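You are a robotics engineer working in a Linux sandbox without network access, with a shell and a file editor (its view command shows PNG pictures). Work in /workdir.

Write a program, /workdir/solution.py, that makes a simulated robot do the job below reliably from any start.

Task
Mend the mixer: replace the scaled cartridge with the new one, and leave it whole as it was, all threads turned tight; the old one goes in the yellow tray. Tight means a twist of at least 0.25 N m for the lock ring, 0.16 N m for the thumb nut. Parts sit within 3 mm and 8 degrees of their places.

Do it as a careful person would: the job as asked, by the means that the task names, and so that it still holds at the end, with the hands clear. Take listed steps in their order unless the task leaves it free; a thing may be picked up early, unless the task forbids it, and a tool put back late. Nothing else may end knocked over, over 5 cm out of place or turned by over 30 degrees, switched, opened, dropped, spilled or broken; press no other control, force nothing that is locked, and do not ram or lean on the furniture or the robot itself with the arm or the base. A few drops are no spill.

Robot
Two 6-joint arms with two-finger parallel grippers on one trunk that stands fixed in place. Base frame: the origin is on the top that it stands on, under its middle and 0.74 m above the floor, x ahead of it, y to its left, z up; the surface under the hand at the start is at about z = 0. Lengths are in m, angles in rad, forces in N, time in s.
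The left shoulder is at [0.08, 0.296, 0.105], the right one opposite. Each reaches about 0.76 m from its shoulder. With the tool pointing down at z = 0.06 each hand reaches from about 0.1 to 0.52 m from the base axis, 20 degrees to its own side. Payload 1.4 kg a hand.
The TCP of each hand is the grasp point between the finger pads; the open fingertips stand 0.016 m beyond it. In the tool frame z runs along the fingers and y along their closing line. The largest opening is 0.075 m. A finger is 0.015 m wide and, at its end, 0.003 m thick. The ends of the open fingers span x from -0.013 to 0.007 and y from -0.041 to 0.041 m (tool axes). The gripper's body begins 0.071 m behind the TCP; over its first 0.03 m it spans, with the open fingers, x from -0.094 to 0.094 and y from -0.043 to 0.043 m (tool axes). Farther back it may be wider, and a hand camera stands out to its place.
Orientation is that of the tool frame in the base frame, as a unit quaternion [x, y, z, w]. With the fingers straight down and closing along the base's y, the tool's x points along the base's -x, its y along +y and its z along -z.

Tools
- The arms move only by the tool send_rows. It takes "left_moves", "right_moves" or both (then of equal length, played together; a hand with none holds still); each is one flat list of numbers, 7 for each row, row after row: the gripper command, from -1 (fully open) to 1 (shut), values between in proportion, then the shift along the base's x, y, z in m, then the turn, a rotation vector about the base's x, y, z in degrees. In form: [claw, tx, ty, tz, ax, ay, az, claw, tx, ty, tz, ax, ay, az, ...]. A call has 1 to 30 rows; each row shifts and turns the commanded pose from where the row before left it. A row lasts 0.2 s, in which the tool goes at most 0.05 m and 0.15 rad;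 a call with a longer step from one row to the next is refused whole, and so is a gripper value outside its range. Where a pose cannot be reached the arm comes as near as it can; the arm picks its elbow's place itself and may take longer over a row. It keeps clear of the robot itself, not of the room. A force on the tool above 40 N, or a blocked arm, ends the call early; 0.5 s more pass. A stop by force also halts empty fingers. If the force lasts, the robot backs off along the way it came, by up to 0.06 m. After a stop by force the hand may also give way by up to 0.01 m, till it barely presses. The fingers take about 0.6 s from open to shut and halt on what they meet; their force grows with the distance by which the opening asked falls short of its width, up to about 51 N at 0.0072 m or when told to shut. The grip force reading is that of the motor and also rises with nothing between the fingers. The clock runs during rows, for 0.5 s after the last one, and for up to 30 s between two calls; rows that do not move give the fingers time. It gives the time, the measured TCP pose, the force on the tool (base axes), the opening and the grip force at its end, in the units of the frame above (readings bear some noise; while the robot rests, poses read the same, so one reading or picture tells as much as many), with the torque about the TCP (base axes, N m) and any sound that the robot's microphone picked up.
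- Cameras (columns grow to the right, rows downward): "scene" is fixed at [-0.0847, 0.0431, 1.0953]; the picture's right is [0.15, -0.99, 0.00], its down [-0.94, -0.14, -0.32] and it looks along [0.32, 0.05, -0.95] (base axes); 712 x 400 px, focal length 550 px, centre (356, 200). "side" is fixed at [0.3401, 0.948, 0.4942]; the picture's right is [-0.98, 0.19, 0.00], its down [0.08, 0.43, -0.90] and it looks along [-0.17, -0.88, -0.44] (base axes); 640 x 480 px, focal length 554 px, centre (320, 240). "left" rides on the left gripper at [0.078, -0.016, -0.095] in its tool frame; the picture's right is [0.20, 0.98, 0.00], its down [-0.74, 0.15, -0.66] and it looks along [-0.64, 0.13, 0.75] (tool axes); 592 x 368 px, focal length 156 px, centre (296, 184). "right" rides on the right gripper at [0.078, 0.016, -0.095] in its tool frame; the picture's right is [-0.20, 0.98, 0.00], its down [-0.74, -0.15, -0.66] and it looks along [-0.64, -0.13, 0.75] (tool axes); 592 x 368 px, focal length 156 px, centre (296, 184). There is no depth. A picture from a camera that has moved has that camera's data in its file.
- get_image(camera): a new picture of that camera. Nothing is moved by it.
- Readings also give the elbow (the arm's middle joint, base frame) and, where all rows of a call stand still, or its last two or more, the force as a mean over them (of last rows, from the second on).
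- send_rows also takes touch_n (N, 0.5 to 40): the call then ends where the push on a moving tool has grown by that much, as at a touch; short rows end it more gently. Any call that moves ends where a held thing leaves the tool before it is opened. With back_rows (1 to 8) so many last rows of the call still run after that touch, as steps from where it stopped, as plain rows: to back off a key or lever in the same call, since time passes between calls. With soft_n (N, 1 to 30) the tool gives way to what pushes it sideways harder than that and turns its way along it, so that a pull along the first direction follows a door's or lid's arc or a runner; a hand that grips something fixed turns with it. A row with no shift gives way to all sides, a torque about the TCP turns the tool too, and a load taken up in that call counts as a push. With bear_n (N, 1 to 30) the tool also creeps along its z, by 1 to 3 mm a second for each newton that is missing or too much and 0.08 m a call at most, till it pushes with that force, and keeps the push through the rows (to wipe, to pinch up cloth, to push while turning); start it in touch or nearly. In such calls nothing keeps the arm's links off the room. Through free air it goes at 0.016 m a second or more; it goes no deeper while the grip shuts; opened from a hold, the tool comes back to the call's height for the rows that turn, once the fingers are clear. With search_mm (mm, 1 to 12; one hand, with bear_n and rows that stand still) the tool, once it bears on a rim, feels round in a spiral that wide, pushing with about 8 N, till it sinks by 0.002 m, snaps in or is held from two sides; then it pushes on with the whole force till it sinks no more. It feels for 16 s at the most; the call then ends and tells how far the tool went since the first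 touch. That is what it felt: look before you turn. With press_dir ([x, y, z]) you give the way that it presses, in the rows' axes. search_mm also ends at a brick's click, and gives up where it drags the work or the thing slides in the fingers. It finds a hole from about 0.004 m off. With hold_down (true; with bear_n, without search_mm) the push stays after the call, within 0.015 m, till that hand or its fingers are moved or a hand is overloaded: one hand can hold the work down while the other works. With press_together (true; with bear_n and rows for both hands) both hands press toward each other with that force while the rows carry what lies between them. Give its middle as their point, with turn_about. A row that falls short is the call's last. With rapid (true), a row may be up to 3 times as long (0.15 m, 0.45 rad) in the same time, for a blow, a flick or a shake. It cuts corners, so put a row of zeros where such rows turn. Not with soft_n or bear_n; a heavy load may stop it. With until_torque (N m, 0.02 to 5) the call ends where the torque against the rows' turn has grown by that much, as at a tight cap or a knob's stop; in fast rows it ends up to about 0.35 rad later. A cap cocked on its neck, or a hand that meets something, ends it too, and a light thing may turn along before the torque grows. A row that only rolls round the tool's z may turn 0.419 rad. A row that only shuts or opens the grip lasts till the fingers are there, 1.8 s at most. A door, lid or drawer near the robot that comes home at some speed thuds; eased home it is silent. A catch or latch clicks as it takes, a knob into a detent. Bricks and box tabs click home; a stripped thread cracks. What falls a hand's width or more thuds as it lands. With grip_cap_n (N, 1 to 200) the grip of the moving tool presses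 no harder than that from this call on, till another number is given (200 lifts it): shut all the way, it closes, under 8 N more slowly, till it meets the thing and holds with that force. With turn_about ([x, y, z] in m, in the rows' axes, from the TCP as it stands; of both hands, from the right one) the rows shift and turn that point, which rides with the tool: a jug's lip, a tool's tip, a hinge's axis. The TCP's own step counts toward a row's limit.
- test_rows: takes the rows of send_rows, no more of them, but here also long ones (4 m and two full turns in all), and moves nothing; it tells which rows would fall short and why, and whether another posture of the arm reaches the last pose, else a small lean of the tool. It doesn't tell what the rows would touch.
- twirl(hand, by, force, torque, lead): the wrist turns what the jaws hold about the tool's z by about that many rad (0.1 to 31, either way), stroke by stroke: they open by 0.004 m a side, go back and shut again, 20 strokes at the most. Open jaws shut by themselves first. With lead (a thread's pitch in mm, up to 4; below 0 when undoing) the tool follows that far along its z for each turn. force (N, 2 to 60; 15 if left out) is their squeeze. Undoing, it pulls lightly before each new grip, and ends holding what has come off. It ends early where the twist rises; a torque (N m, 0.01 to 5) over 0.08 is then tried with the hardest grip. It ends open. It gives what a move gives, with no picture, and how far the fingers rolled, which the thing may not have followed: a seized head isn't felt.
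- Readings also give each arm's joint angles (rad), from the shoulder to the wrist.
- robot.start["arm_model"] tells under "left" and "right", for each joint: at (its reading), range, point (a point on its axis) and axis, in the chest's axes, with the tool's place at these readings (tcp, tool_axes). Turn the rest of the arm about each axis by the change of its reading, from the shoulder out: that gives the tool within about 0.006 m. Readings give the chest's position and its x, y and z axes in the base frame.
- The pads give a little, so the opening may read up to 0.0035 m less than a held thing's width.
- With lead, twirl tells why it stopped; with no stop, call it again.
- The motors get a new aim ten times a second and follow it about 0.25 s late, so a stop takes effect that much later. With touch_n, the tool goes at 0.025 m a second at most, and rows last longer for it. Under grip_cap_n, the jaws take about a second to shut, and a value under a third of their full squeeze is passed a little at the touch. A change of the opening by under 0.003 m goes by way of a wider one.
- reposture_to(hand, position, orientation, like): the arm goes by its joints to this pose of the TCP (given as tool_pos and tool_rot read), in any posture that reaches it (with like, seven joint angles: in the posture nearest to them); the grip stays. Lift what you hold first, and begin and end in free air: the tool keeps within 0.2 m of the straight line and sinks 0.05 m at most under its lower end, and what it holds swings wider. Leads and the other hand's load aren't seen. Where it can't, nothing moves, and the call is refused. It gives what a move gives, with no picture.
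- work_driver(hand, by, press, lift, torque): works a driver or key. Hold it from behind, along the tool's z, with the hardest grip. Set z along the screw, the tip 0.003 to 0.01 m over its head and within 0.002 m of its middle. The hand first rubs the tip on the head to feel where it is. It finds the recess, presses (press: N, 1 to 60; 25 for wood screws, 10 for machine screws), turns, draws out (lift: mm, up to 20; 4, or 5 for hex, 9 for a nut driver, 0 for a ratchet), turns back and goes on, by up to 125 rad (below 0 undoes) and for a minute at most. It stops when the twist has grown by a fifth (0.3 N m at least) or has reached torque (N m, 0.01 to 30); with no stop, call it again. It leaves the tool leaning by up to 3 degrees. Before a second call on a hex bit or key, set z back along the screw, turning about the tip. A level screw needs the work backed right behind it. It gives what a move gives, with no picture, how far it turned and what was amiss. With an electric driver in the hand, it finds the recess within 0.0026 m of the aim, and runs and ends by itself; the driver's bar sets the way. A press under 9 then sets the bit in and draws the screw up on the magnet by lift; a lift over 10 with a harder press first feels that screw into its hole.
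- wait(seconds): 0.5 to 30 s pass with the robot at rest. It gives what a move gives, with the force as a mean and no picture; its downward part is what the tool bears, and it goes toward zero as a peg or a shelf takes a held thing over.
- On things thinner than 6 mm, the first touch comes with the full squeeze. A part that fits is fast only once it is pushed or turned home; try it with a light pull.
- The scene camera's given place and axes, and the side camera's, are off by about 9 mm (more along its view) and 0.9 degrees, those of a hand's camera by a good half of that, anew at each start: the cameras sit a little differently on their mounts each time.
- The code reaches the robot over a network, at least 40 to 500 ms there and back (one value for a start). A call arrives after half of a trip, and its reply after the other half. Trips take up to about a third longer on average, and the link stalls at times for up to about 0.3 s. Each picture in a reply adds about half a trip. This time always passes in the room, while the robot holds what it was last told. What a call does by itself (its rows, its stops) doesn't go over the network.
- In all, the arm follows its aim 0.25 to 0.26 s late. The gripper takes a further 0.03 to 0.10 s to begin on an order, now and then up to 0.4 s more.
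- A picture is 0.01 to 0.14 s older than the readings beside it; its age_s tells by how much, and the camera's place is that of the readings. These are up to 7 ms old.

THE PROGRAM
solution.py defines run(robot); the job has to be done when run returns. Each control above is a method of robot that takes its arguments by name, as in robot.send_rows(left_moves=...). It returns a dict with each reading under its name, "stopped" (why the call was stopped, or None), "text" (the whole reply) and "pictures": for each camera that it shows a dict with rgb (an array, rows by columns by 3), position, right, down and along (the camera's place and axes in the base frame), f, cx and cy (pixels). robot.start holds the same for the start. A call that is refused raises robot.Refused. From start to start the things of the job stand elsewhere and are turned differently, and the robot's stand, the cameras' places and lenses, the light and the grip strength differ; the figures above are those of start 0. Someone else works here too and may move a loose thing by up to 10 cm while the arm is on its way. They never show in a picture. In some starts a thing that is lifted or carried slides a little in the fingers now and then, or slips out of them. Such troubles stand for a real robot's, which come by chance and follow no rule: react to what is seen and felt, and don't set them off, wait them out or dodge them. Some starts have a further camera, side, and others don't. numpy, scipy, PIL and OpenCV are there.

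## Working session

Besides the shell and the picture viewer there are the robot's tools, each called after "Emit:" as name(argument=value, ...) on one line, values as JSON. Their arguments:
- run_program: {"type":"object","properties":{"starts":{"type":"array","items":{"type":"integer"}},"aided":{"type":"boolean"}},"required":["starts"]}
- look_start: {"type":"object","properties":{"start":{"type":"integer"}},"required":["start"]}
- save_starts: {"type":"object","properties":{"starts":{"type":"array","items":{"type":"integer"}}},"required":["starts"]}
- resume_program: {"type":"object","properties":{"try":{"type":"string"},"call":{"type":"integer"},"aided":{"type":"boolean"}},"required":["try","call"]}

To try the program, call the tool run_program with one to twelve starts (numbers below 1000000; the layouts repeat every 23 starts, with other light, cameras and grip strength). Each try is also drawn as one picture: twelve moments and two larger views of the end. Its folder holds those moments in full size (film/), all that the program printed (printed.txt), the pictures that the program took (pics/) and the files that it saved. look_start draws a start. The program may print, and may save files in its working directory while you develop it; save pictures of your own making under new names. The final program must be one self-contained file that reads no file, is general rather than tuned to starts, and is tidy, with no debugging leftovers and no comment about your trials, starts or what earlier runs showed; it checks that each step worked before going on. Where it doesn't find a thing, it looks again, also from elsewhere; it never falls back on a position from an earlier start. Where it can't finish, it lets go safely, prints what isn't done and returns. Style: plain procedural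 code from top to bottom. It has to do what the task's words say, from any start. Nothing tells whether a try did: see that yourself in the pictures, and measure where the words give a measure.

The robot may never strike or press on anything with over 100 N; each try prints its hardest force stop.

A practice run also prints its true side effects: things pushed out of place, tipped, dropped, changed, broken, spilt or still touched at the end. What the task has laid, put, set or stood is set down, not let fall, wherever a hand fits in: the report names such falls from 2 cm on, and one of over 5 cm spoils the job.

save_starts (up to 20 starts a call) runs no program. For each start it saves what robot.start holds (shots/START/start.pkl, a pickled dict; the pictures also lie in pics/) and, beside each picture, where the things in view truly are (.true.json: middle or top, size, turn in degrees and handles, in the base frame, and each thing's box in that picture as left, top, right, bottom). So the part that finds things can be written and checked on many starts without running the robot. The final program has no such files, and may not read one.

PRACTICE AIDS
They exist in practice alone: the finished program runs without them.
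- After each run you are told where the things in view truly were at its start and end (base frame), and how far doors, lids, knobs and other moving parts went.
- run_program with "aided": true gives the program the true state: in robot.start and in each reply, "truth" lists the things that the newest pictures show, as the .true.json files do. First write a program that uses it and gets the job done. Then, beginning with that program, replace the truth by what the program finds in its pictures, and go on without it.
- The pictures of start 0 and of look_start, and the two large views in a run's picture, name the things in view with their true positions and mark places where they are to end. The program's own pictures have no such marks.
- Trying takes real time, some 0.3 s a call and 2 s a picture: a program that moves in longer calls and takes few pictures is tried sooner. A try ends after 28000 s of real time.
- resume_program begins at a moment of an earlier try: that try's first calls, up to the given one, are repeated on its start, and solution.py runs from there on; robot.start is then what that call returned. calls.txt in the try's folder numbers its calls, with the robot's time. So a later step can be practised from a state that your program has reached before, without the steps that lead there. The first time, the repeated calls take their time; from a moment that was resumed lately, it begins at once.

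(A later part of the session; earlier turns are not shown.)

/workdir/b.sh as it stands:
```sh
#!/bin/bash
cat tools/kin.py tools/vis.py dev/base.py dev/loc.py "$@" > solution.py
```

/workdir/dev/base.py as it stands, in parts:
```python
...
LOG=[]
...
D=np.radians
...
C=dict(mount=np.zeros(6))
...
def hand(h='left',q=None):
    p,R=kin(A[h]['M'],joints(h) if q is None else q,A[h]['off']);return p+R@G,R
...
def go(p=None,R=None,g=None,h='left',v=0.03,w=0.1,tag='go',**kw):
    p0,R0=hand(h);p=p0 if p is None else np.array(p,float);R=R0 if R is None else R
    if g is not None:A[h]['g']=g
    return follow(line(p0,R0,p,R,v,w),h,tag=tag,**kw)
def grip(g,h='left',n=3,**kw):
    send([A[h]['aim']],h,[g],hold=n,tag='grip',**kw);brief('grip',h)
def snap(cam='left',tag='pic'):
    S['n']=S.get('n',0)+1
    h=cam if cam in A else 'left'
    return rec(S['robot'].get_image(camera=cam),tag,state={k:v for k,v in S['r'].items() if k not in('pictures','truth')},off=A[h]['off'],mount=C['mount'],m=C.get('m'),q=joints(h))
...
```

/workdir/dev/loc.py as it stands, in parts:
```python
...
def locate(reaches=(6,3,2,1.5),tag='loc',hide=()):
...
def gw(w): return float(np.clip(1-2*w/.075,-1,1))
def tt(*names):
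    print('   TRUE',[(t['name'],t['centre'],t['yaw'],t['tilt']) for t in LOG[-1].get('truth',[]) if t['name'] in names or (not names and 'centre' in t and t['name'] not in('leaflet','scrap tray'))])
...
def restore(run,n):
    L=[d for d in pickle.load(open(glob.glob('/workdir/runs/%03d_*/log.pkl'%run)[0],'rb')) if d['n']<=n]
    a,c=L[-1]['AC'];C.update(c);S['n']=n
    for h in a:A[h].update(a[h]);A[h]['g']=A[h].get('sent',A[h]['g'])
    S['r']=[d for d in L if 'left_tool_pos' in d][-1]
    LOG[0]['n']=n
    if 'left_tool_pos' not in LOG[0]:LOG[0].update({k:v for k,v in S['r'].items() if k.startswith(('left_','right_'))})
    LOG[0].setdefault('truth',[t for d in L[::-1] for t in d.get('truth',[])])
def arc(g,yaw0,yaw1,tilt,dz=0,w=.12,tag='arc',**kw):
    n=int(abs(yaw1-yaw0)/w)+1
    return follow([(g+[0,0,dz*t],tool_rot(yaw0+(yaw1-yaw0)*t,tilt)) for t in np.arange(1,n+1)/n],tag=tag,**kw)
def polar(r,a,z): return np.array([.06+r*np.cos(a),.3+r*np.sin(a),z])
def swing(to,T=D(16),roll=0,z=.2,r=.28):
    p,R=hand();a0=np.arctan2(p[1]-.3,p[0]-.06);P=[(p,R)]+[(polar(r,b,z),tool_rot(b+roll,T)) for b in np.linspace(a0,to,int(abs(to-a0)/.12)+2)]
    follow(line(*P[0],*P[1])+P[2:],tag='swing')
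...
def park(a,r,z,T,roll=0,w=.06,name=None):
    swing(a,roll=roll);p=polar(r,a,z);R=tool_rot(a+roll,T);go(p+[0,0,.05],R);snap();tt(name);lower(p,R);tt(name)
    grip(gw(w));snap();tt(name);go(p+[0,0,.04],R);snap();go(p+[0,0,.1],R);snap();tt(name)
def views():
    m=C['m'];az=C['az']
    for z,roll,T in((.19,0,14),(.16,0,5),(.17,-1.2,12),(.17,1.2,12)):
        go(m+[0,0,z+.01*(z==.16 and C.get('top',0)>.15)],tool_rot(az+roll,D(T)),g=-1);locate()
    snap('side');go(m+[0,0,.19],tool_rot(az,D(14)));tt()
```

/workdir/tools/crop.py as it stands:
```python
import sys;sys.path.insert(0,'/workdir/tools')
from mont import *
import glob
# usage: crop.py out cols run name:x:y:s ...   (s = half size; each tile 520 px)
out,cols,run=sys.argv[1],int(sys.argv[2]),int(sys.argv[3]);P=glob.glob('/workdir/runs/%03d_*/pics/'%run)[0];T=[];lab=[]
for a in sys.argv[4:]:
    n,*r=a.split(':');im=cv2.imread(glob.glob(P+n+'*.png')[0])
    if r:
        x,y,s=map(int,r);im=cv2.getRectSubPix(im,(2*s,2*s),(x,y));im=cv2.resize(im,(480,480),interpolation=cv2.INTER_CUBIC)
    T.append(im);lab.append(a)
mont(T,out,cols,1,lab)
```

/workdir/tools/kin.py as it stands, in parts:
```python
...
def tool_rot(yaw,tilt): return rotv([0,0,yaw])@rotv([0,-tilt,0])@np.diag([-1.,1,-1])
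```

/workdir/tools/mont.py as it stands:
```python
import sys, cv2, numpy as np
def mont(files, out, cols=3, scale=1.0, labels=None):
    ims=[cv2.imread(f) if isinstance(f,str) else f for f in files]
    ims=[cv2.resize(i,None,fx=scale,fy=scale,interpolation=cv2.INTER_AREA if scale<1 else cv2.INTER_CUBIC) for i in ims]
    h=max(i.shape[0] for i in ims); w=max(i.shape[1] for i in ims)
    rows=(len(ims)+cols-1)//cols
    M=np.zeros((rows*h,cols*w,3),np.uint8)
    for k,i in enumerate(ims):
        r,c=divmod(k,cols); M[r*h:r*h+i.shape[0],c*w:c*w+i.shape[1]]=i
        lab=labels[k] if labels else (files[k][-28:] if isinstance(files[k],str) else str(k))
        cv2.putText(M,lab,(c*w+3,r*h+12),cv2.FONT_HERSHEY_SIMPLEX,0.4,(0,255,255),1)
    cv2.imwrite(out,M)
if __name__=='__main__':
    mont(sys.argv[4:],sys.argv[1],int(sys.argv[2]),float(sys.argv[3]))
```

Emit:
resume_program(try="runs/014_start20", call=212, aided=true)

```text
start 20: the program ran to its end; ended at 460 s after 63 calls; force stops 0; side effects: mt dome is still touched; picture: runs/015_start20/film.png
truly, at the start (base frame, m): new cartridge middle [0.191, -0.061, 0.043], turned -66.0 degrees; mixer handle middle [0.308, 0.15, 0.136], turned -90.0 degrees; cover dome middle [0.34, 0.15, 0.109], turned -90.0 degrees; thumb nut middle [0.34, 0.15, 0.154], turned -90.0 degrees; yellow tray top [0.356, -0.067, 0.004], turned -129.0 degrees; leaflet middle [0.569, 0.373, 0.133], turned -86.0 degrees; scrap tray middle [0.356, -0.067, 0.013], turned -129.0 degrees
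truly, at the end (base frame, m): new cartridge middle [0.191, -0.061, 0.043], turned -66.0 degrees; mixer handle middle [0.104, 0.58, 0.007], turned -11.0 degrees; cover dome middle [0.34, 0.148, 0.13], turned -90.0 degrees; thumb nut middle [0.029, 0.557, 0.008], turned 38.0 degrees; scaled cartridge middle [0.338, 0.15, 0.113], turned -90.0 degrees; yellow tray top [0.356, -0.067, 0.004], turned -129.0 degrees; scrap tray middle [0.356, -0.067, 0.013], turned -129.0 degrees; leaflet middle [0.569, 0.373, 0.133], turned -86.0 degrees
1.6] F [ 2.9 -0.8  1.3] Tz -0.06 w 0.0596 0.0  
go #258 G [ -2.5  -1.5 188.4] err [-2.5 -1.5 -1.6] [-0.2  0.3 -0.3] F [-4.7  2.7 -5.9] Tz -0.08 w 0.0748 0.0  
locate #259 [   3   14    7  -32    2 -114   -5  -24   -3   -4   -1] [ 1  0  0  0 -1  0] 108 G [ -2.8  -2.  188.4] d [-0.4 -0.5 -0.1]
go #260 G [ -4.5  -0.7 165.9] err [-4.5 -0.7 -4.1] [-1.  -1.3 -0.3] F [-2.8  0.9 -1.9] Tz -0.06 w 0.0748 0.0  
locate #261 [   3   14    7  -32    2 -114   -5  -24   -3   -4   -1] [ 0  0  0 -1  0  1] 103 G [ -4.   -0.6 166.1] d [0.5 0.1 0.2]
go #262 G [ -2.8  -2.1 168.2] err [-2.8 -2.1 -1.8] [-1.2 -1.4 -0.4] F [ 5.  -3.6  3.6] Tz 0.03 w 0.0748 0.0  
locate #263 [   4   14    7  -32    2 -113   -5  -24   -2   -4   -1] [ 3  0  0  2 -1  1] 86 G [ -4.   -2.9 168.1] d [-1.2 -0.7 -0.1]
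go #264 G [ -3.9  -2.9 167.3] err [-3.9 -2.9 -2.7] [-0.5 -0.9 -0.7] F [ 5.2 -3.8  3.5] Tz -0.08 w 0.0748 0.2  
locate #265 [   4   14    7  -32    2 -114   -5  -24   -2   -4   -1] [-1  0  0  0  0  0] 66 G [ -3.   -1.7 167.4] d [0.9 1.2 0.1]
go #267 G [ -3.6  -3.  188.5] err [-3.6 -3.  -1.5] [-0.   0.2 -0.3] F [-4.7  3.3 -5.5] Tz 0.06 w 0.0748 0.0  
   TRUE [('new cartridge', [0.191, -0.061, 0.043], -66.0, 0), ('mixer handle', [0.104, 0.58, 0.007], -11.0, 11), ('cover dome', [0.34, 0.15, 0.109], -90.0, 0), ('thumb nut', [0.029, 0.557, 0.008], 38.0, 0), ('scaled cartridge', [0.338, 0.15, 0.113], -90.0, 0)]
go #268 G [ -2.5  -1.6 167.2] err [-2.5 -1.6 -0.8] [ 0.1 -0.1 -0.2] F [-5.7  2.7 -5.4] Tz 0.01 w 0.0748 0.1  
locate #269 [   3   14    7  -32    2 -114   -5  -24   -3   -4   -1] [ 0  0  0  0 -1  1] 105 G [ -2.6  -2.2 167. ] d [-0.  -0.5 -0.2]
go #270 G [-4.1 -2.1 94. ] err [-4.1 -2.1 -4. ] [ 0.   0.7 -0.2] F [ 2.6 -2.6  2.4] Tz 0.03 w 0.0748 0.0  
locate #271 [   3   14    7  -32    2 -114   -5  -24   -2   -4   -1] [0 0 0 0 1 0] 89 G [-4.  -1.7 94.2] d [0.1 0.4 0.2]
grip #272 G [-2.5  1.1 94.1] err [-1.6 -0.3  3.8] [ 0.4 -0.7 -0.2] F [ 1.2 -0.7  2.5] Tz 0.0 w 0.0531 24.6  
locate #273 [   3   14    8  -33    2 -114   -5  -24   -2   -4   -1] [-1  0  0  1  2 -1] 90 G [-2.3  1.8 94.2] d [0.2 0.7 0.1]
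   TRUE [('cover dome', [0.34, 0.15, 0.109], -90.0, 0)]
go #274 G [ -2.6   1.  100.9] err [-2.6  1.  -7.1] [ 0.9  1.2 -0.2] F [-4.2  2.5 -5.5] Tz -0.01 w 0.053 24.8  ['heard: pop']
   TRUE [('cover dome', [0.34, 0.149, 0.115], -90.0, 0)]
go #275 G [ -2.6  -0.3 115.7] err [-2.6 -0.3 -2.3] [0.1 0.4 0.1] F [-0.9  0.5 -4.4] Tz -0.05 w 0.053 24.7  
   TRUE [('cover dome', [0.34, 0.148, 0.13], -90.0, 1)]
```

```bash
cd /workdir && cut -c1-200 runs/015_start20/printed.txt;  ls runs/015_start20/pics | grep png | tr '\n' ' '
```

```text
go #213 G [-41.6  -6.8 200. ] err [-2.3 -2.  -0. ] [ 0.1  0.1 -0.7] F [ 4.8 -1.8  4.3] Tz -0.03 w 0.0 31.9  
go #214 G [-33.2  -2.4 199.3] err [-3.2 -2.4 -0.7] [-0.3 -0.4 -0.3] F [-5.4  1.6 -5.6] Tz 0.05 w 0.0 31.3  
grip #215 G [-33.1  -2.2 199.5] err [-4.  -2.1 -0.7] [ 0.1 -0.7 -0.4] F [-5.3  2.1 -5.5] Tz 0.01 w 0.0749 0.0  
grip #217 G [-32.9  -2.2 199.7] err [-3.8 -2.1 -0.5] [ 0.1 -0.7 -0.4] F [-5.5  2.2 -5.6] Tz 0.04 w 0.03 0.1  
mount [ 0.4977  1.2696  3.8858 -4.6909 11.2381  9.6417]
grip #219 G [-32.7  -2.2 199.9] err [-3.6 -2.1 -0.4] [ 0.  -0.8 -0.4] F [-4.6  1.4 -5. ] Tz 0.0 w 0.0746 0.0  
locate #220 [   5    8    7  -35   -3 -112    0  -22   -2   -1   -1] [0 0 0 0 0 0] 98 G [-31.6  -0.5 200.7] d [1.1 1.7 0.8]
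go #221 G [-119.5 -102.6  199.2] err [-3.6 -1.5 -0.8] [ 0.2  0.2 -0.8] F [-2.4  5.1 -5.9] Tz -0.08 w 0.0746 0.0  
locate #222 [   7   11    8  -31    3 -109   -3  -25   -1   -3   -1] [-1  0  0  1  1  0] 76 G [-118.3 -102.5  199.5] d [1.2 0.1 0.3]
go #223 G [  5.7  -6.6 198.6] err [-5.2 -0.7 -1.4] [ 0.3  0.3 -0.3] F [-6.   2.7 -5.9] Tz 0.05 w 0.0746 0.0  
locate #224 [   7   12    8  -32    2 -111   -5  -25   -1   -3   -1] [ 1  0  0  0  0 -1] 93 G [  5.5  -6.9 198.6] d [-0.2 -0.3 -0.1]
go #225 G [-22.1 176.2 199. ] err [-0.6 -1.9 -1. ] [-0.1  0.2 -0.2] F [-0.8 -1.2 -1.8] Tz 0.08 w 0.0746 0.1  
locate #226 [   3   10    8  -31    2 -115   -4  -24   -2   -4   -1] [2 0 0 1 0 0] 66 G [-23.3 175.4 199. ] d [-1.2 -0.8  0. ]
go #227 G [-65.1  31.9 197.6] err [-5.4 -0.1 -2.4] [-0.4 -0.9 -0.9] F [ 0.2  1.5 -1.8] Tz -0.08 w 0.0746 0.1  
locate #228 [   2   11    7  -30    2 -115   -4  -23   -2   -4   -1] [-4  0  0  0  0  1] 111 G [-64.   33.3 197.8] d [1.1 1.4 0.2]
go #229 G [-18.3   6.  199.5] err [-2.7 -2.3 -0.5] [ 0.2  0.4 -0.3] F [-6.2  1.  -6. ] Tz 0.05 w 0.0746 0.1  
locate #230 [   3   11    7  -30    2 -115   -4  -23   -2   -4   -1] [ 2  0  0  0 -1  0] 77 G [-19.1   4.  199.4] d [-0.8 -2.  -0. ]
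go #231 G [ -2.5  -1.8 189.5] err [-2.5 -1.8 -0.5] [-0.1  0.1 -0.8] F [-5.5  4.3 -5.9] Tz -0.06 w 0.0746 0.0  
locate #232 [   2   12    6  -30    2 -114   -4  -23   -2   -4   -1] [-3  0  0 -1  0  2] 107 G [ -1.6  -0.3 189.4] d [ 0.9  1.5 -0. ]
go #233 G [ -3.4  -0.5 169.8] err [-3.4 -0.5 -0.2] [ 0.2  0.2 -0.8] F [ 0.4 -0.4  2.7] Tz -0.01 w 0.0546 0.1  
locate #234 [   2   12    5  -30    2 -114   -4  -23   -2   -4   -1] [ 0  0  0 -1 -1  1] 105 G [ -3.7  -1.6 169.9] d [-0.3 -1.1  0.1]
go #235 G [ -2.8  -1.7 127.4] err [-2.8 -1.7 -2.6] [ 0.3  0.6 -0.6] F [ 5.5 -4.4  3.4] Tz -0.05 w 0.0546 0.0  
locate #236 [   2   13    7  -32    2 -114   -5  -24   -3   -4   -1] [ 2  1  1  0  0 -1] 112 G [ -3.6  -1.8 126.9] d [-0.8 -0.1 -0.5]
grip #237 G [ -4.1  -0.4 129.6] err [-3.9 -3.5  0.3] [ 0.   0.8 -1.2] F [ 4.1 -3.1  3.7] Tz -0.01 w 0.032 51.2  
locate #238 [   3   14    7  -32    2 -114   -5  -24   -3   -4   -1] [ 1  1  0  0  1 -1] 113 G [ -3.8   0.2 129.6] d [0.3 0.6 0. ]
   TRUE [('mixer handle', [0.308, 0.15, 0.136], -90.0, 4)]
go #239 G [ -4.2  -0.6 137.2] err [-4.2 -0.6 -2.8] [ 0.4  0.4 -0.5] F [-6.5  3.4 -5.8] Tz -0.04 w 0.032 51.3  
   TRUE [('mixer handle', [0.308, 0.15, 0.144], -90.0, 4)]
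go #240 G [ -3.8  -1.2 147.8] err [-3.8 -1.2 -2.2] [ 0.1  0.4 -0.3] F [-5.9  2.7 -5.2] Tz -0.07 w 0.0316 51.3  
   TRUE [('mixer handle', [0.31, 0.149, 0.138], -90.0, 28)]
go #241 G [ -3.5  -0.7 158. ] err [-3.5 -0.7 -2. ] [ 0.3  0.4 -0.4] F [-6.5  2.7 -6. ] Tz 0.04 w 0.0315 51.0  
   TRUE [('mixer handle', [0.31, 0.149, 0.148], -90.0, 28)]
go #242 G [ -2.9  -1.8 172.6] err [-2.9 -1.8 -2.4] [-0.   0.3 -0.4] F [-7.   2.6 -6.5] Tz 0.0 w 0.0315 51.0  
   TRUE [('mixer handle', [0.31, 0.148, 0.163], -90.0, 28)]
locate #243 [   3   14    7  -32    2 -114   -5  -24   -3   -4   -1] [ 0  0  0  0  0 -1] 99 G [ -2.8  -1.6 172.9] d [0.2 0.2 0.3]
   TRUE [('new cartridge', [0.191, -0.061, 0.043], -66.0, 0), ('mixer handle', [0.31, 0.148, 0.163], -90.0, 28), ('cover dome', [0.34, 0.15, 0.109], -90.0, 0), ('thumb nut', [0.029, 0.557, 0.008], 38.
swing #245 G [-237.7  421.5  199.7] err [-6.3 -4.2 -0.3] [-0.1  0.9  0.6] F [1.2 3.6 2.7] Tz 0.04 w 0.0315 50.6  
go #246 G [-228.9  461.3   53.1] err [-4.5 -3.9 -0.9] [-0.3  0.2 -0.2] F [-0.5  0.9  2. ] Tz -0.03 w 0.0315 50.7  
   TRUE [('mixer handle', [0.105, 0.585, 0.043], -10.0, 27)]
go #248 G [-229.1  458.2   13.4] err [-4.7 -6.9  1.4] [-0.8  0.2 -0.4] F [-1.4  1.2  4.2] Tz -0.03 w 0.0315 51.0  
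low 2.0 #249 G [-229.7  459.4    7.3] err [-4.7 -1.7 13. ] [ 0.5 -0.  -0.2] F [-0.6  0.4  7.6] Tz 0.01 w 0.0315 51.2  
relax #250 G [-230.9  459.7    7.6] err [-1.   2.2  4.1] [ 0.6 -0.1 -0.1] F [1.8 5.  4.4] Tz 0.09 w 0.0315 50.4  
   TRUE [('mixer handle', [0.104, 0.58, 0.007], -11.0, 11)]
grip #251 G [-231.6  456.     5. ] err [-1.6 -1.5  1.5] [-0.  -0.  -0.2] F [1.8 3.8 1.7] Tz 0.04 w 0.0596 0.1  
   TRUE [('mixer handle', [0.104, 0.58, 0.007], -11.0, 11)]
go #253 G [-228.   462.9   45.3] err [-3.6 -2.2  1.3] [ 0.1  0.1 -0.6] F [-1.4 -0.7 -3.6] Tz -0.04 w 0.0596 0.0  
go #255 G [-227.7  463.5  104.6] err [-3.3 -1.7  0.6] [ 0.3  0.  -0.5] F [-0.4 -0.2 -3.2] Tz -0.03 w 0.0596 0.1  
   TRUE [('mixer handle', [0.104, 0.58, 0.007], -11.0, 11)]
swing #257 G [-37.1  15.4 197.3] err [-3.9 -2.4 -2.7] [-0.3  0.4 -1.6] F [ 2.9 -0.8  1.3] Tz -0.06 w 0.0596 0.0  
go #258 G [ -2.5  -1.5 188.4] err [-2.5 -1.5 -1.6] [-0.2  0.3 -0.3] F [-4.7  2.7 -5.9] Tz -0.08 w 0.0748 0.0  
locate #259 [   3   14    7  -32    2 -114   -5  -24   -3   -4   -1] [ 1  0  0  0 -1  0] 108 G [ -2.8  -2.  188.4] d [-0.4 -0.5 -0.1]
go #260 G [ -4.5  -0.7 165.9] err [-4.5 -0.7 -4.1] [-1.  -1.3 -0.3] F [-2.8  0.9 -1.9] Tz -0.06 w 0.0748 0.0  
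locate #261 [   3   14    7  -32    2 -114   -5  -24   -3   -4   -1] [ 0  0  0 -1  0  1] 103 G [ -4.   -0.6 166.1] d [0.5 0.1 0.2]
go #262 G [ -2.8  -2.1 168.2] err [-2.8 -2.1 -1.8] [-1.2 -1.4 -0.4] F [ 5.  -3.6  3.6] Tz 0.03 w 0.0748 0.0  
locate #263 [   4   14    7  -32    2 -113   -5  -24   -2   -4   -1] [ 3  0  0  2 -1  1] 86 G [ -4.   -2.9 168.1] d [-1.2 -0.7 -0.1]
go #264 G [ -3.9  -2.9 167.3] err [-3.9 -2.9 -2.7] [-0.5 -0.9 -0.7] F [ 5.2 -3.8  3.5] Tz -0.08 w 0.0748 0.2  
locate #265 [   4   14    7  -32    2 -114   -5  -24   -2   -4   -1] [-1  0  0  0  0  0] 66 G [ -3.   -1.7 167.4] d [0.9 1.2 0.1]
go #267 G [ -3.6  -3.  188.5] err [-3.6 -3.  -1.5] [-0.   0.2 -0.3] F [-4.7  3.3 -5.5] Tz 0.06 w 0.0748 0.0  
   TRUE [('new cartridge', [0.191, -0.061, 0.043], -66.0, 0), ('mixer handle', [0.104, 0.58, 0.007], -11.0, 11), ('cover dome', [0.34, 0.15, 0.109], -90.0, 0), ('thumb nut', [0.029, 0.557, 0.008], 38.
go #268 G [ -2.5  -1.6 167.2] err [-2.5 -1.6 -0.8] [ 0.1 -0.1 -0.2] F [-5.7  2.7 -5.4] Tz 0.01 w 0.0748 0.1  
locate #269 [   3   14    7  -32    2 -114   -5  -24   -3   -4   -1] [ 0  0  0  0 -1  1] 105 G [ -2.6  -2.2 167. ] d [-0.  -0.5 -0.2]
go #270 G [-4.1 -2.1 94. ] err [-4.1 -2.1 -4. ] [ 0.   0.7 -0.2] F [ 2.6 -2.6  2.4] Tz 0.03 w 0.0748 0.0  
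locate #271 [   3   14    7  -32    2 -114   -5  -24   -2   -4   -1] [0 0 0 0 1 0] 89 G [-4.  -1.7 94.2] d [0.1 0.4 0.2]
grip #272 G [-2.5  1.1 94.1] err [-1.6 -0.3  3.8] [ 0.4 -0.7 -0.2] F [ 1.2 -0.7  2.5] Tz 0.0 w 0.0531 24.6  
locate #273 [   3   14    8  -33    2 -114   -5  -24   -2   -4   -1] [-1  0  0  1  2 -1] 90 G [-2.3  1.8 94.2] d [0.2 0.7 0.1]
   TRUE [('cover dome', [0.34, 0.15, 0.109], -90.0, 0)]
go #274 G [ -2.6   1.  100.9] err [-2.6  1.  -7.1] [ 0.9  1.2 -0.2] F [-4.2  2.5 -5.5] Tz -0.01 w 0.053 24.8  ['heard: pop']
   TRUE [('cover dome', [0.34, 0.149, 0.115], -90.0, 0)]
go #275 G [ -2.6  -0.3 115.7] err [-2.6 -0.3 -2.3] [0.1 0.4 0.1] F [-0.9  0.5 -4.4] Tz -0.05 w 0.053 24.7  
   TRUE [('cover dome', [0.34, 0.148, 0.13], -90.0, 1)]
256_left.png 258_left.png 260_left.png 263_left.png 265_left.png 267_left.png 269_left.png 271_left.png 273_left.png 275_left.png 278_left.png 280_left.png 285_left.png 286_side.png 289_left.png 295_left.png 297_left.png 299_left.png 302_left.png 304_left.png 306_left.png 309_left.png 310_side.png 313_left.png 315_left.png 317_left.png 
```

```bash
cd /workdir && python3 tools/crop.py v/b.png 3 15 280:296:130:90 285:296:130:100 286:345:250:60 297:296:130:100 299:296:90:90 304:296:130:60 306:296:150:60 310:340:280:45 317:296:150:80
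```

```text
(no output)
```

View /workdir/v/b.png

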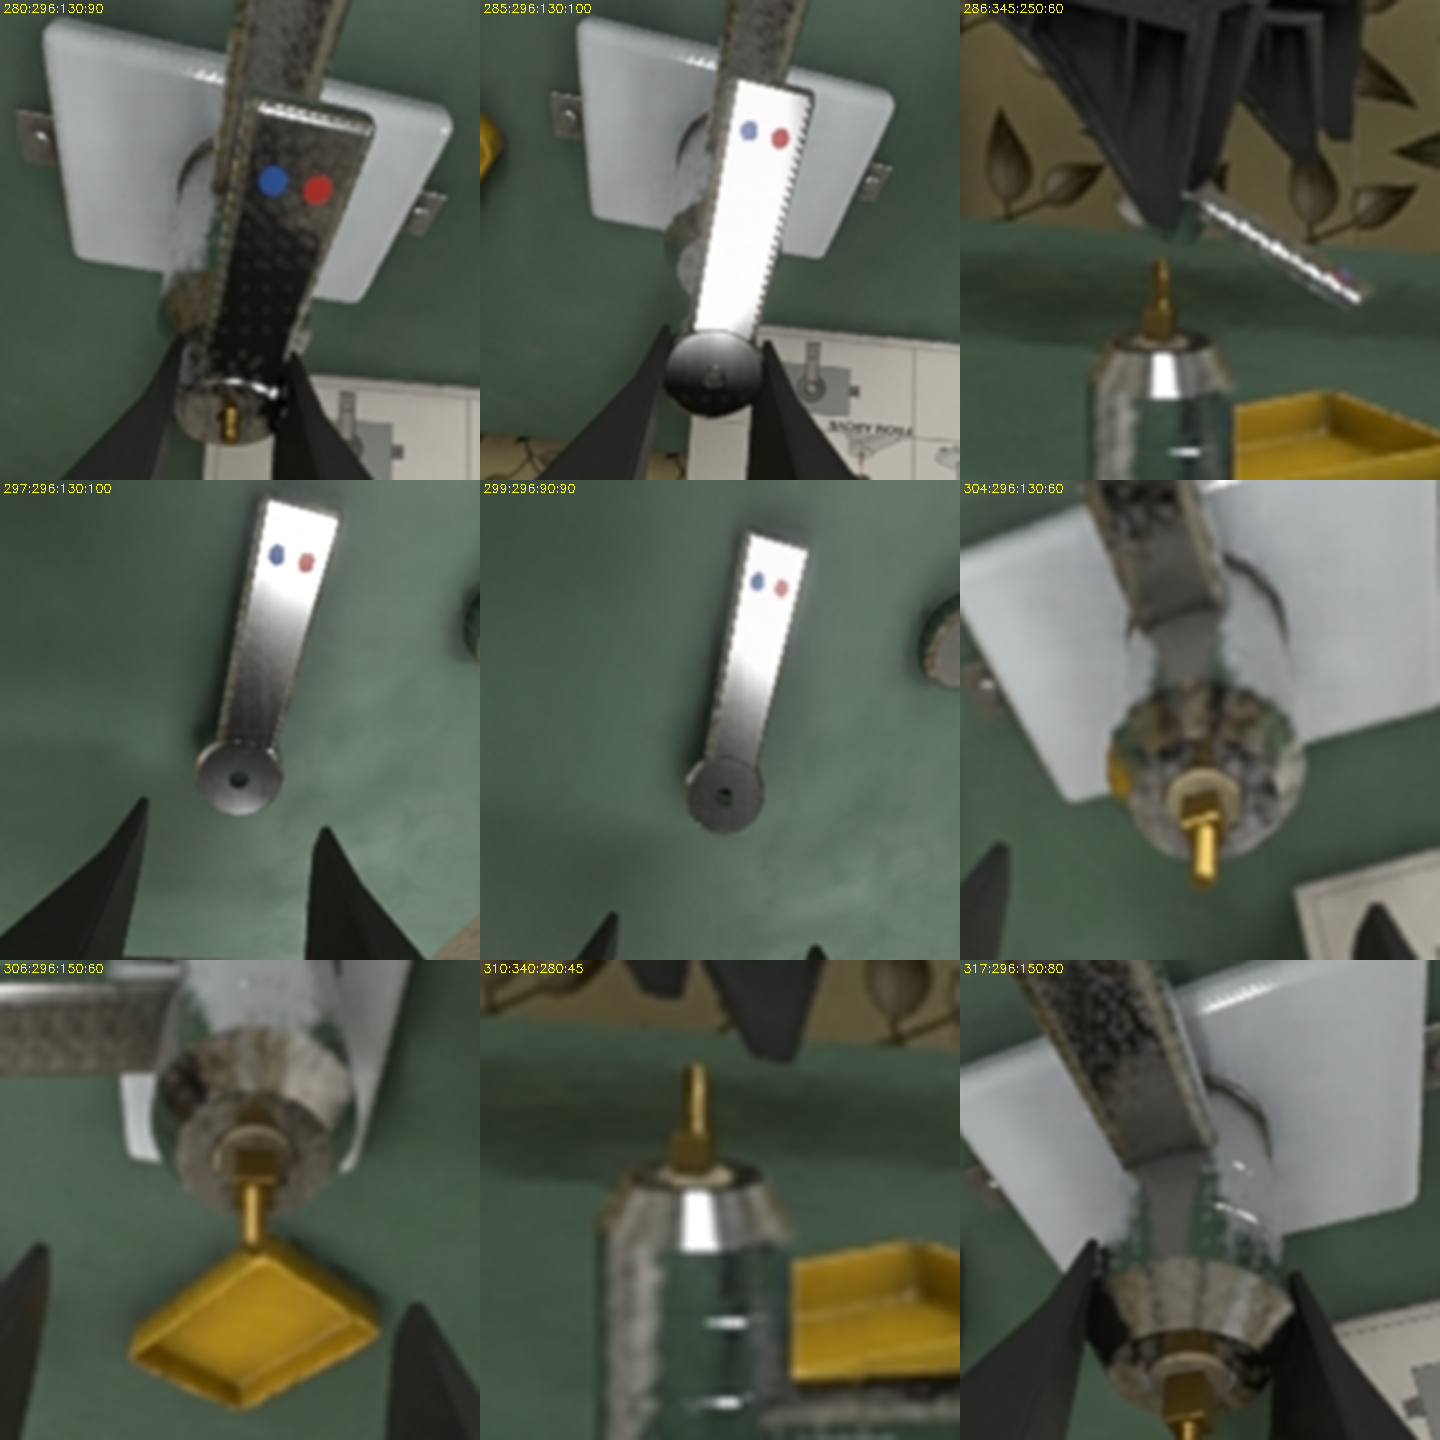

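```bash
cd /workdir
cat > dev/e9.py <<'E'
def main(robot):
    restore(15,275);m=C['m'];az=C['az']
    N='cover dome';T=D(8);R=tool_rot(az,T);g=m+[0,0,.098]
    for z in(.04,.06,.08):go(g+[0,0,z],R,v=.005);tt(N)
    locate();snap('side');tt()
    park(D(62),.30,.002,T,roll=0,name=N,w=.075);swing(az);views();print(LOG[-1]['truth'])
    for z,roll,T in((.14,0,0),(.13,-1.4,0),(.13,1.4,0)):
        go(m+[0,0,z],tool_rot(az+roll,D(T)),g=-1);locate()
    go(m+[0,0,.14],tool_rot(az,0))
E
./b.sh dev/e9.py
```

```text
(no output)
```

Emit:
resume_program(try="runs/015_start20", call=275, aided=true)

```text
start 20: the program ran to its end; ended at 525 s after 36 calls; force stops 0; side effects: none; picture: runs/016_start20/film.png
truly, at the start (base frame, m): new cartridge middle [0.191, -0.061, 0.043], turned -66.0 degrees; mixer handle middle [0.308, 0.15, 0.136], turned -90.0 degrees; cover dome middle [0.34, 0.15, 0.109], turned -90.0 degrees; thumb nut middle [0.34, 0.15, 0.154], turned -90.0 degrees; yellow tray top [0.356, -0.067, 0.004], turned -129.0 degrees; leaflet middle [0.569, 0.373, 0.133], turned -86.0 degrees; scrap tray middle [0.356, -0.067, 0.013], turned -129.0 degrees
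truly, at the end (base frame, m): new cartridge middle [0.191, -0.061, 0.043], turned -66.0 degrees; limit collar middle [0.34, 0.15, 0.116], turned -90.0 degrees; mixer handle middle [0.106, 0.579, 0.007], turned -10.0 degrees; lock ring middle [0.34, 0.15, 0.101], turned -90.0 degrees; cover dome middle [0.197, 0.562, 0.017], turned -1.0 degrees; thumb nut middle [0.029, 0.557, 0.008], turned 38.0 degrees; scaled cartridge middle [0.338, 0.15, 0.113], turned -90.0 degrees; yellow tray top [0.356, -0.067, 0.004], turned -129.0 degrees; scrap tray middle [0.356, -0.067, 0.013], turned -129.0 degrees; leaflet middle [0.569, 0.373, 0.133], turned -86.0 degrees
collar', [0.34, 0.15, 0.116], -90.0, 0), ('mixer handle', [0.106, 0.579, 0.007], -10.0, 11), ('lock ring', [0.34, 0.15, 0.101], -90.0, 0), ('cover dome', [0.197, 0.562, 0.017], -1.0, 0), ('thumb nut', [0.029, 0.557, 0.008], 38.0, 0), ('scaled cartridge', [0.338, 0.15, 0.113], -90.0, 0)]
[{'name': 'new cartridge', 'centre': [0.191, -0.061, 0.043], 'size': [0.034, 0.037, 0.086], 'yaw': -66.0, 'tilt': 0, 'foot_top_z': [0.0, 0.086]}, {'name': 'limit collar', 'centre': [0.34, 0.15, 0.116], 'size': [0.029, 0.029, 0.009], 'yaw': -90.0, 'tilt': 0, 'foot_top_z': [0.112, 0.121]}, {'name': 'mixer handle', 'centre': [0.106, 0.579, 0.007], 'size': [0.032, 0.096, 0.02], 'yaw': -10.0, 'tilt': 11, 'foot_top_z': [-0.012, 0.026]}, {'name': 'lock ring', 'centre': [0.34, 0.15, 0.101], 'size': [0.047, 0.047, 0.016], 'yaw': -90.0, 'tilt': 0, 'foot_top_z': [0.093, 0.109]}, {'name': 'cover dome', 'centre': [0.197, 0.562, 0.017], 'size': [0.053, 0.053, 0.033], 'yaw': -1.0, 'tilt': 0, 'foot_top_z': [0.0, 0.033]}, {'name': 'thumb nut', 'centre': [0.029, 0.557, 0.008], 'size': [0.025, 0.025, 0.016], 'yaw': 38.0, 'tilt': 0, 'foot_top_z': [0.0,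 0.016]}, {'name': 'scaled cartridge', 'centre': [0.338, 0.15, 0.113], 'size': [0.034, 0.037, 0.086], 'yaw': -90.0, 'tilt': 0, 'foot_top_z': [0.07, 0.156]}, {'name': 'yellow tray', 'top': [0.356, -0.067, 0.004], 'size': [0.124, 0.094], 'yaw': -129.0}, {'name': 'scrap tray', 'centre': [0.356, -0.067, 0.013], 'size': [0.13, 0.1, 0.025], 'yaw': -129.0, 'tilt': 0, 'foot_top_z': [0.0, 0.025]}, {'name': 'leaflet', 'centre': [0.569, 0.373, 0.133], 'size': [0.42, 0.193, 0.265], 'yaw': -86.0, 'tilt': 0, 'foot_top_z': [0.0, 0.265]}]
go #305 G [ -4.6   0.8 139. ] err [-4.6  0.8 -1. ] [-0.6 -1.4 -0.2] F [-0.8  0.2  0.6] Tz 0.07 w 0.0752 0.0  
locate #306 [   4   15    7  -33    1 -114   -5  -24   -3   -4   -1] [ 1  0  0 -3 -1  0] 104 G [ -3.9   0.2 139. ] d [ 0.7 -0.6 -0. ]
go #307 G [ -3.7  -2.6 128. ] err [-3.7 -2.6 -2. ] [0.2 0.4 0. ] F [ 6.1 -2.7  3.2] Tz 0.05 w 0.0752 0.1  
locate #308 [   3   15    7  -34    1 -114   -4  -24   -3   -3    0] [-1  0  1  2 -2  3] 109 G [ -5.   -1.4 127.6] d [-1.3  1.2 -0.4]
go #309 G [ -4.5  -3.2 128.3] err [-4.5 -3.2 -1.7] [ 0.2  0.1 -0.9] F [ 6.1 -3.5  3.2] Tz -0.02 w 0.0752 0.1  
locate #310 [   3   16    8  -35    1 -114   -5  -24   -3   -3    0] [-1  1  1  2  1  0] 67 G [ -4.4  -2.5 128. ] d [ 0.2  0.7 -0.3]
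go #311 G [ -3.7  -1.9 141. ] err [-3.7 -1.9  1. ] [-0.9 -1.3 -0.2] F [-3.1  2.7 -4.3] Tz 0.07 w 0.0752 0.1
```

```bash
cd /workdir && head -22 runs/016_start20/printed.txt | cut -c1-200 ;  ls runs/016_start20/pics | grep png | tr '\n' ' '
```

```text
go #276 G [ -2.3  -0.  137.3] err [-2.3 -0.  -0.7] [ 0.3  0.2 -0.2] F [-5.9  2.9 -4.4] Tz 0.07 w 0.0528 24.3  
   TRUE [('cover dome', [0.34, 0.148, 0.151], -90.0, 2)]
go #277 G [ -3.4  -0.3 158.4] err [-3.4 -0.3  0.4] [-0.2  0.3 -0.3] F [-6.6  3.2 -5.4] Tz 0.04 w 0.0528 23.7  
   TRUE [('cover dome', [0.339, 0.147, 0.173], -90.0, 2)]
go #278 G [ -2.9  -0.2 176.3] err [-2.9 -0.2 -1.7] [-0.5 -0.7 -0. ] F [-1.9  1.1 -4.5] Tz -0.03 w 0.0528 24.3  
   TRUE [('cover dome', [0.34, 0.147, 0.19], -90.0, 3)]
locate #279 [   3   15    7  -33    2 -114   -5  -24   -3   -4   -1] [-1  1  1 -1  1  0] 100 G [ -2.7  -0.8 175.6] d [ 0.3 -0.6 -0.7]
   TRUE [('new cartridge', [0.191, -0.061, 0.043], -66.0, 0), ('limit collar', [0.34, 0.15, 0.116], -90.0, 0), ('lock ring', [0.34, 0.15, 0.101], -90.0, 0), ('cover dome', [0.34, 0.147, 0.19], -90.0, 
swing #281 G [-153.5  391.7  197.8] err [-5.  -5.5 -2.2] [-0.3  0.5  0.5] F [3.3 3.8 3.6] Tz 0.01 w 0.0528 24.6  
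go #282 G [-144.5  410.2   52. ] err [-5.3 -4.7  0. ] [-0.3  0.1 -0.3] F [0.9 0.5 2.3] Tz -0.03 w 0.0528 24.2  
   TRUE [('cover dome', [0.197, 0.562, 0.067], 0.0, 2)]
go #284 G [-143.1  410.2    9.7] err [-3.9 -4.7 -0.3] [-0.2  0.1 -0.5] F [-0.6  1.1  2.4] Tz -0.06 w 0.0528 24.7  
low 0.0 #285 G [-143.8  410.2    1.9] err [-2.8 -1.   9.2] [ 0.5 -0.3 -0.3] F [0.7 0.7 5.1] Tz 0.02 w 0.0528 23.7  
low -4.0 #286 G [-143.8  410.2    1.8] err [-2.8 -0.9 13.1] [ 0.5 -0.3 -0.3] F [0.7 1.4 7.6] Tz 0.05 w 0.0528 24.0  
relax #287 G [-144.   410.2    2.1] err [0.7 1.8 3.9] [ 0.4 -0.2  0. ] F [2.7 4.  4.1] Tz -0.05 w 0.0528 24.0  
   TRUE [('cover dome', [0.197, 0.562, 0.017], 0.0, 2)]
grip #288 G [-141.1  408.5    3.1] err [3.6 0.1 4.8] [ 0.1 -1.3 -0.1] F [3.6 3.7 3.8] Tz 0.08 w 0.0748 0.0  
   TRUE [('cover dome', [0.197, 0.562, 0.017], -1.0, 0)]
go #290 G [-140.2  411.8   42. ] err [-1.  -3.1 -0. ] [-0.3 -0.3 -0.5] F [ 0.3 -0.2 -3.4] Tz 0.0 w 0.0752 0.0  
go #292 G [-139.9  411.8  100.6] err [-0.7 -3.1 -1.4] [-0.2 -0.  -0.6] F [-0.4 -0.2 -3.3] Tz 0.01 w 0.0752 0.0  
   TRUE [('cover dome', [0.197, 0.562, 0.017], -1.0, 0)]
swing #294 G [-37.9  14.  197. ] err [-4.7 -3.8 -3. ] [-0.4  0.5 -1.2] F [1.6 0.2 1.1] Tz -0.05 w 0.0752 0.1  
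325_left.png 326_side.png 330_left.png 336_left.png 338_left.png 340_left.png 343_left.png 345_left.png 348_left.png 350_left.png 351_side.png 354_left.png 356_left.png 358_left.png 
```

```bash
cd /workdir && python3 tools/crop.py v/b.png 3 16 325:296:130:80 326:340:260:60 338:296:130:60 345:300:125:45 348:296:130:45 351:338:285:40 354:300:135:45 356:296:145:45 358:300:145:45
```

```text
(no output)
```

View /workdir/v/b.png

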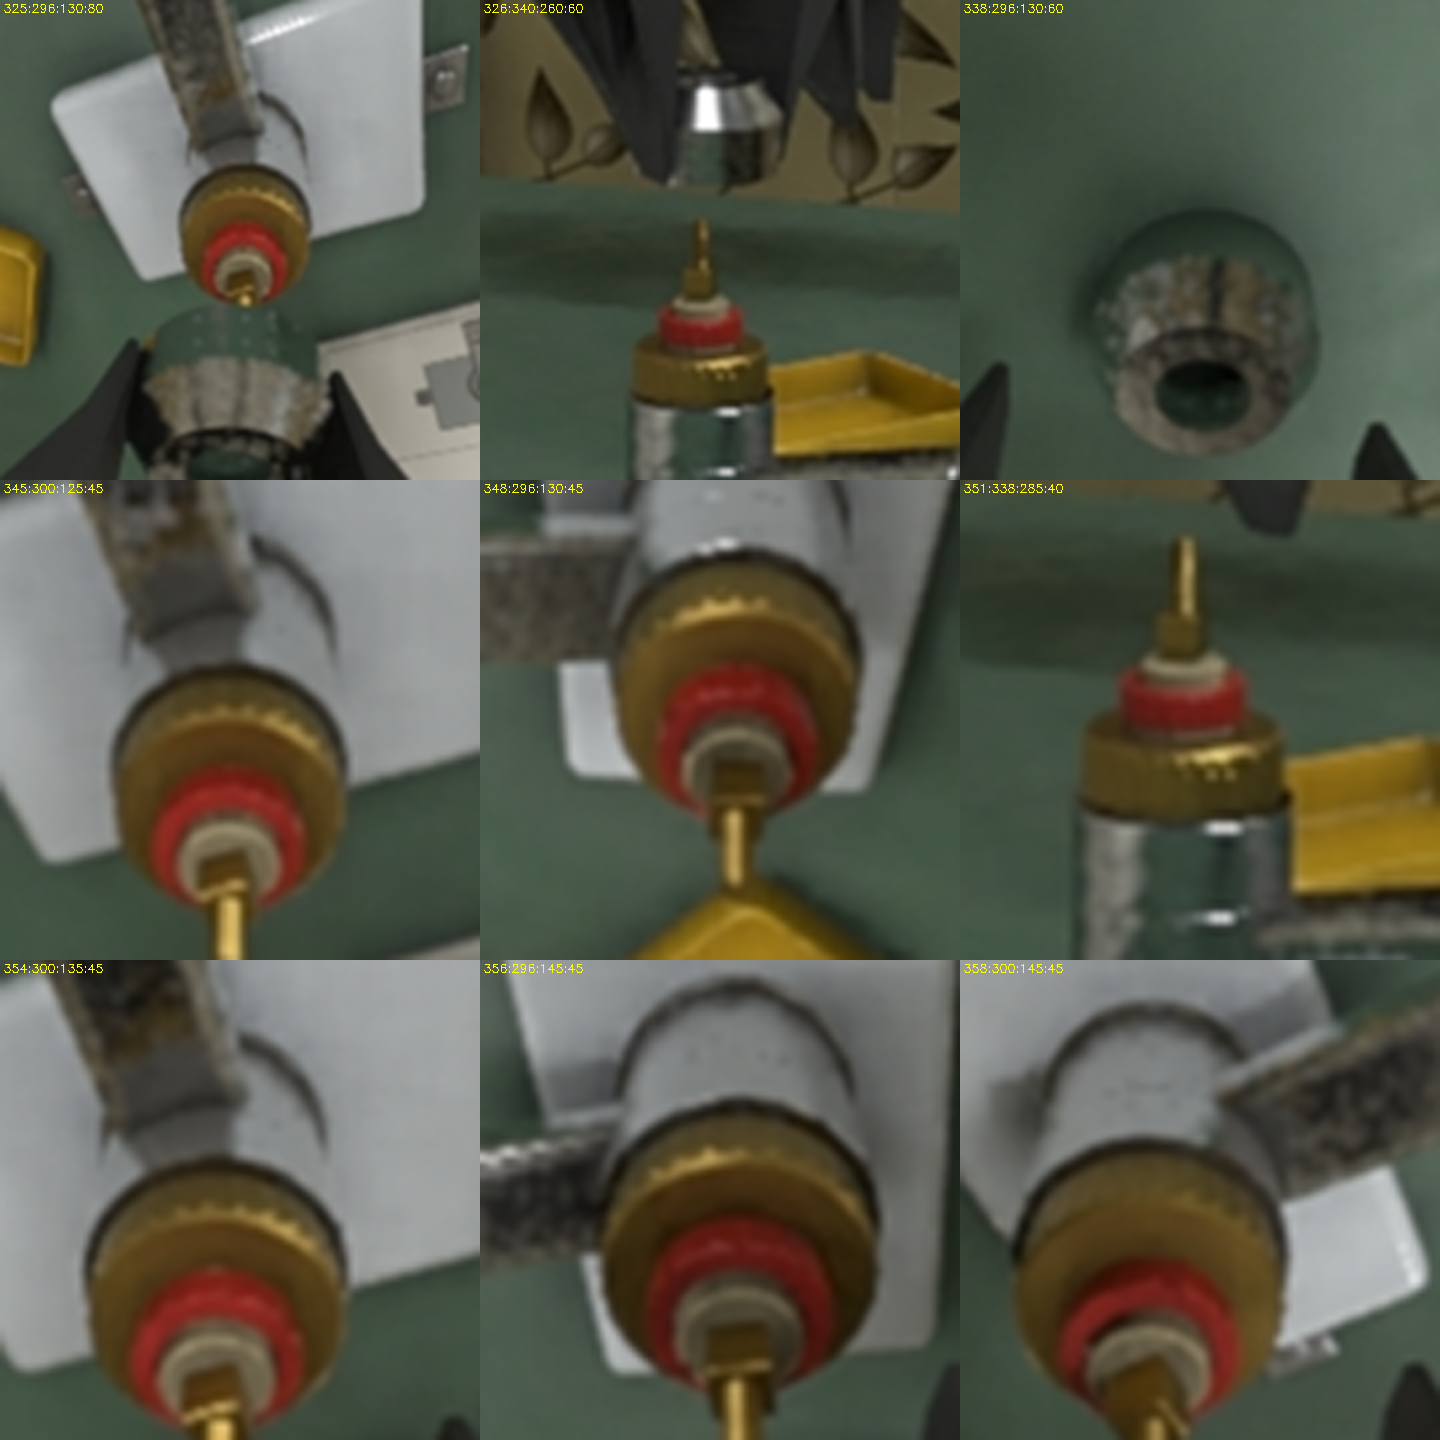

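```bash
cd /workdir
cat > dev/e9.py <<'E'
def main(robot):
    restore(16,311);m=C['m'];az=C['az']
    N='limit collar';T=D(8);R=tool_rot(az,T);g=m+[.002,0,.115]
    go(g+[0,0,.03],R,g=gw(.05));locate();go(g,R,v=.008);locate();grip(1,grip_cap_n=25);locate();tt(N)
    for z in(.008,.016,.03,.06):go(g+[0,0,z],R,v=.005);tt(N)
    locate();snap('side');tt()
    park(D(100),.22,.002,T,roll=0,name=N,w=.06)
    for roll in(-1.4,1.4):go(polar(.22,D(100),.03),tool_rot(D(100)+roll,0),g=-1);snap()
    go(polar(.26,D(100),.04),tool_rot(D(100),D(25)));snap()
    go(polar(.22,D(100),.12),tool_rot(D(100),0))
    swing(az);go(m+[0,0,.19],tool_rot(az,D(14)));locate()
    for z,roll,T in((.14,0,0),(.13,-1.4,0),(.13,1.4,0),(.13,1.95,0)):
        go(m+[0,0,z],tool_rot(az+roll,D(T)),g=-1);locate()
    snap('side')
    N='lock ring';g=m+[.002,0,.097];H=D(60);T=0
    go(m+[0,0,.13],tool_rot(az-H,0));go(g,tool_rot(az-H,0),g=gw(.066),v=.008);locate()
    grip(1,grip_cap_n=200);tt(N);y=az-H
    for k in range(5):
        arc(g,y,y+D(2),T);y+=D(2);tt(N)
    arc(g,y,az+H,T);locate();tt(N)
    for k in range(30):
        z=hand()[0][2];go(g+[0,0,.010],tool_rot(az+H,T),tag='pull')
        if hand()[0][2]-z>.005:break
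        go(g,tool_rot(az+H,T),tag='relax',quiet=True);grip(gw(.066));arc(g,az+H,az-H,T,tag='back')
        grip(1,grip_cap_n=25)
        arc(g,az-H,az+H,T,tag='turn');tt(N)
    locate();snap('side');tt()
E
./b.sh dev/e9.py
```

```text
(no output)
```

Emit:
resume_program(try="runs/016_start20", call=311, aided=true)

```text
start 20: the program ran to its end; ended at 772 s after 113 calls; force stops 0; side effects: mt nut is still touched; picture: runs/017_start20/film.png
truly, at the start (base frame, m): new cartridge middle [0.191, -0.061, 0.043], turned -66.0 degrees; mixer handle middle [0.308, 0.15, 0.136], turned -90.0 degrees; cover dome middle [0.34, 0.15, 0.109], turned -90.0 degrees; thumb nut middle [0.34, 0.15, 0.154], turned -90.0 degrees; yellow tray top [0.356, -0.067, 0.004], turned -129.0 degrees; leaflet middle [0.569, 0.373, 0.133], turned -86.0 degrees; scrap tray middle [0.356, -0.067, 0.013], turned -129.0 degrees
truly, at the end (base frame, m): new cartridge middle [0.191, -0.061, 0.043], turned -66.0 degrees; limit collar middle [0.02, 0.511, 0.005], turned 39.0 degrees; mixer handle middle [0.106, 0.579, 0.007], turned -10.0 degrees; lock ring middle [0.337, 0.148, 0.115], turned -57.0 degrees; cover dome middle [0.197, 0.562, 0.017], turned -3.0 degrees; thumb nut middle [0.029, 0.557, 0.008], turned 38.0 degrees; scaled cartridge middle [0.338, 0.15, 0.113], turned -90.0 degrees; yellow tray top [0.356, -0.067, 0.004], turned -129.0 degrees; scrap tray middle [0.356, -0.067, 0.013], turned -129.0 degrees; leaflet middle [0.569, 0.373, 0.133], turned -86.0 degrees
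-3.7  2.6] Tz 0.11 w 0.0475 23.7  
turn #409 G [ 4.8  2.8 94.7] err [ 2.8  2.8 -2.3] [ 0.3 -0.5 -5. ] F [ 7.1 -2.   2.7] Tz -0.13 w 0.0475 23.9  
   TRUE [('lock ring', [0.34, 0.15, 0.105], 106.0, 0)]
pull #410 G [ 3.1  2.8 95.8] err [  1.1   2.8 -11.2] [ 0.4  0.  -4.4] F [ -5.4   2.8 -11.3] Tz -0.07 w 0.0475 23.8  
grip #412 G [ 2.5 -1.4 95.2] err [ 1.1 -1.7 -2.1] [-0.2  0.3 -4.6] F [ 6.  -2.   2.4] Tz -0.08 w 0.0665 0.2  
back #413 G [-2.3 -2.  93.5] err [-4.3 -2.  -3.5] [ 0.6  1.1 -3.7] F [ 6.4 -3.2  2.1] Tz 0.08 w 0.0665 0.0  
grip #414 G [ 1.  -3.5 93. ] err [ 1.3 -1.2 -3.6] [ 1.5  0.2 -3.6] F [ 6.5 -3.2  1.9] Tz 0.25 w 0.053 26.6  
STOP turn #415 G [33.1  0.3 93.4] err [0. 0. 0.] [0. 0. 0.] F [-2.1  2.6 -1.7] Tz 0.03 w 0.0098 0.0 stopped in row 16 (left hand): the held thing left the tool; the commanded pose is now the measured one ['stopped in row 16 (left hand): the held thing left the tool; the commanded pose is now the measured one']
turn #415 G [33.1  0.3 93.4] err [31.1  0.3 -3.6] [  1.5  -6.5 -33.6] F [-2.1  2.6 -1.7] Tz 0.03 w 0.0098 0.0 stopped in row 16 (left hand): the held thing left the tool; the commanded pose is now the measured one ['stopped in row 16 (left hand): the held thing left the tool; the commanded pose is now the measured one']
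   TRUE [('lock ring', [0.34, 0.15, 0.105], 107.0, 0)]
pull #416 G [31.   3.2 95. ] err [ 29.    3.2 -12. ] [ 1.2 -4.8 -3.6] F [12.  -1.5 -1.3] Tz -0.11 w 0.0003 38.7  
grip #418 G [-1.7 -2.5 96.1] err [ 4.2 -1.7 -1.8] [-0.2 -0.3 -4.1] F [ 7.3 -0.8  2.5] Tz 0.0 w 0.0659 0.1  
back #419 G [-1.5 -3.7 94.9] err [-3.5 -3.7 -2.1] [ 0.5  0.9 -4. ] F [ 6.1 -3.1  2.2] Tz 0.04 w 0.0659 0.1  
grip #420 G [ 0.9 -4.  94.9] err [ 1.1 -1.7 -1.8] [ 1.2 -0.1 -3.9] F [ 5.9 -2.6  2.1] Tz 0.07 w 0.0473 22.1  
turn #421 G [ 4.3  2.4 95.6] err [ 2.3  2.4 -1.4] [ 0.4 -0.4 -4.7] F [ 7.6 -2.   3.6] Tz -0.06 w 0.0472 21.7  
   TRUE [('lock ring', [0.34, 0.15, 0.106], -57.0, 0)]
pull #422 G [  0.1  -0.  105.3] err [-1.9 -0.  -1.7] [-0.2  0.5 -4. ] F [-2.8  1.1 -4.5] Tz -0.04 w 0.0472 21.5  
locate #423 [   5   19    4  -36    2 -112   -4  -22   -4   -2    1] [-4  1  0 -3  3 -1] 67 G [  1.2   0.3 105.2] d [ 1.   0.4 -0.1]
   TRUE [('new cartridge', [0.191, -0.061, 0.043], -66.0, 0), ('mixer handle', [0.106, 0.579, 0.007], -10.0, 11), ('lock ring', [0.337, 0.148, 0.115], -57.0, 1), ('cover dome', [0.197, 0.562, 0.017], -3.0, 0), ('thumb nut', [0.029, 0.557, 0.008], 38.0, 0), ('scaled cartridge', [0.338, 0.15, 0.113], -90.0, 0)]
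```

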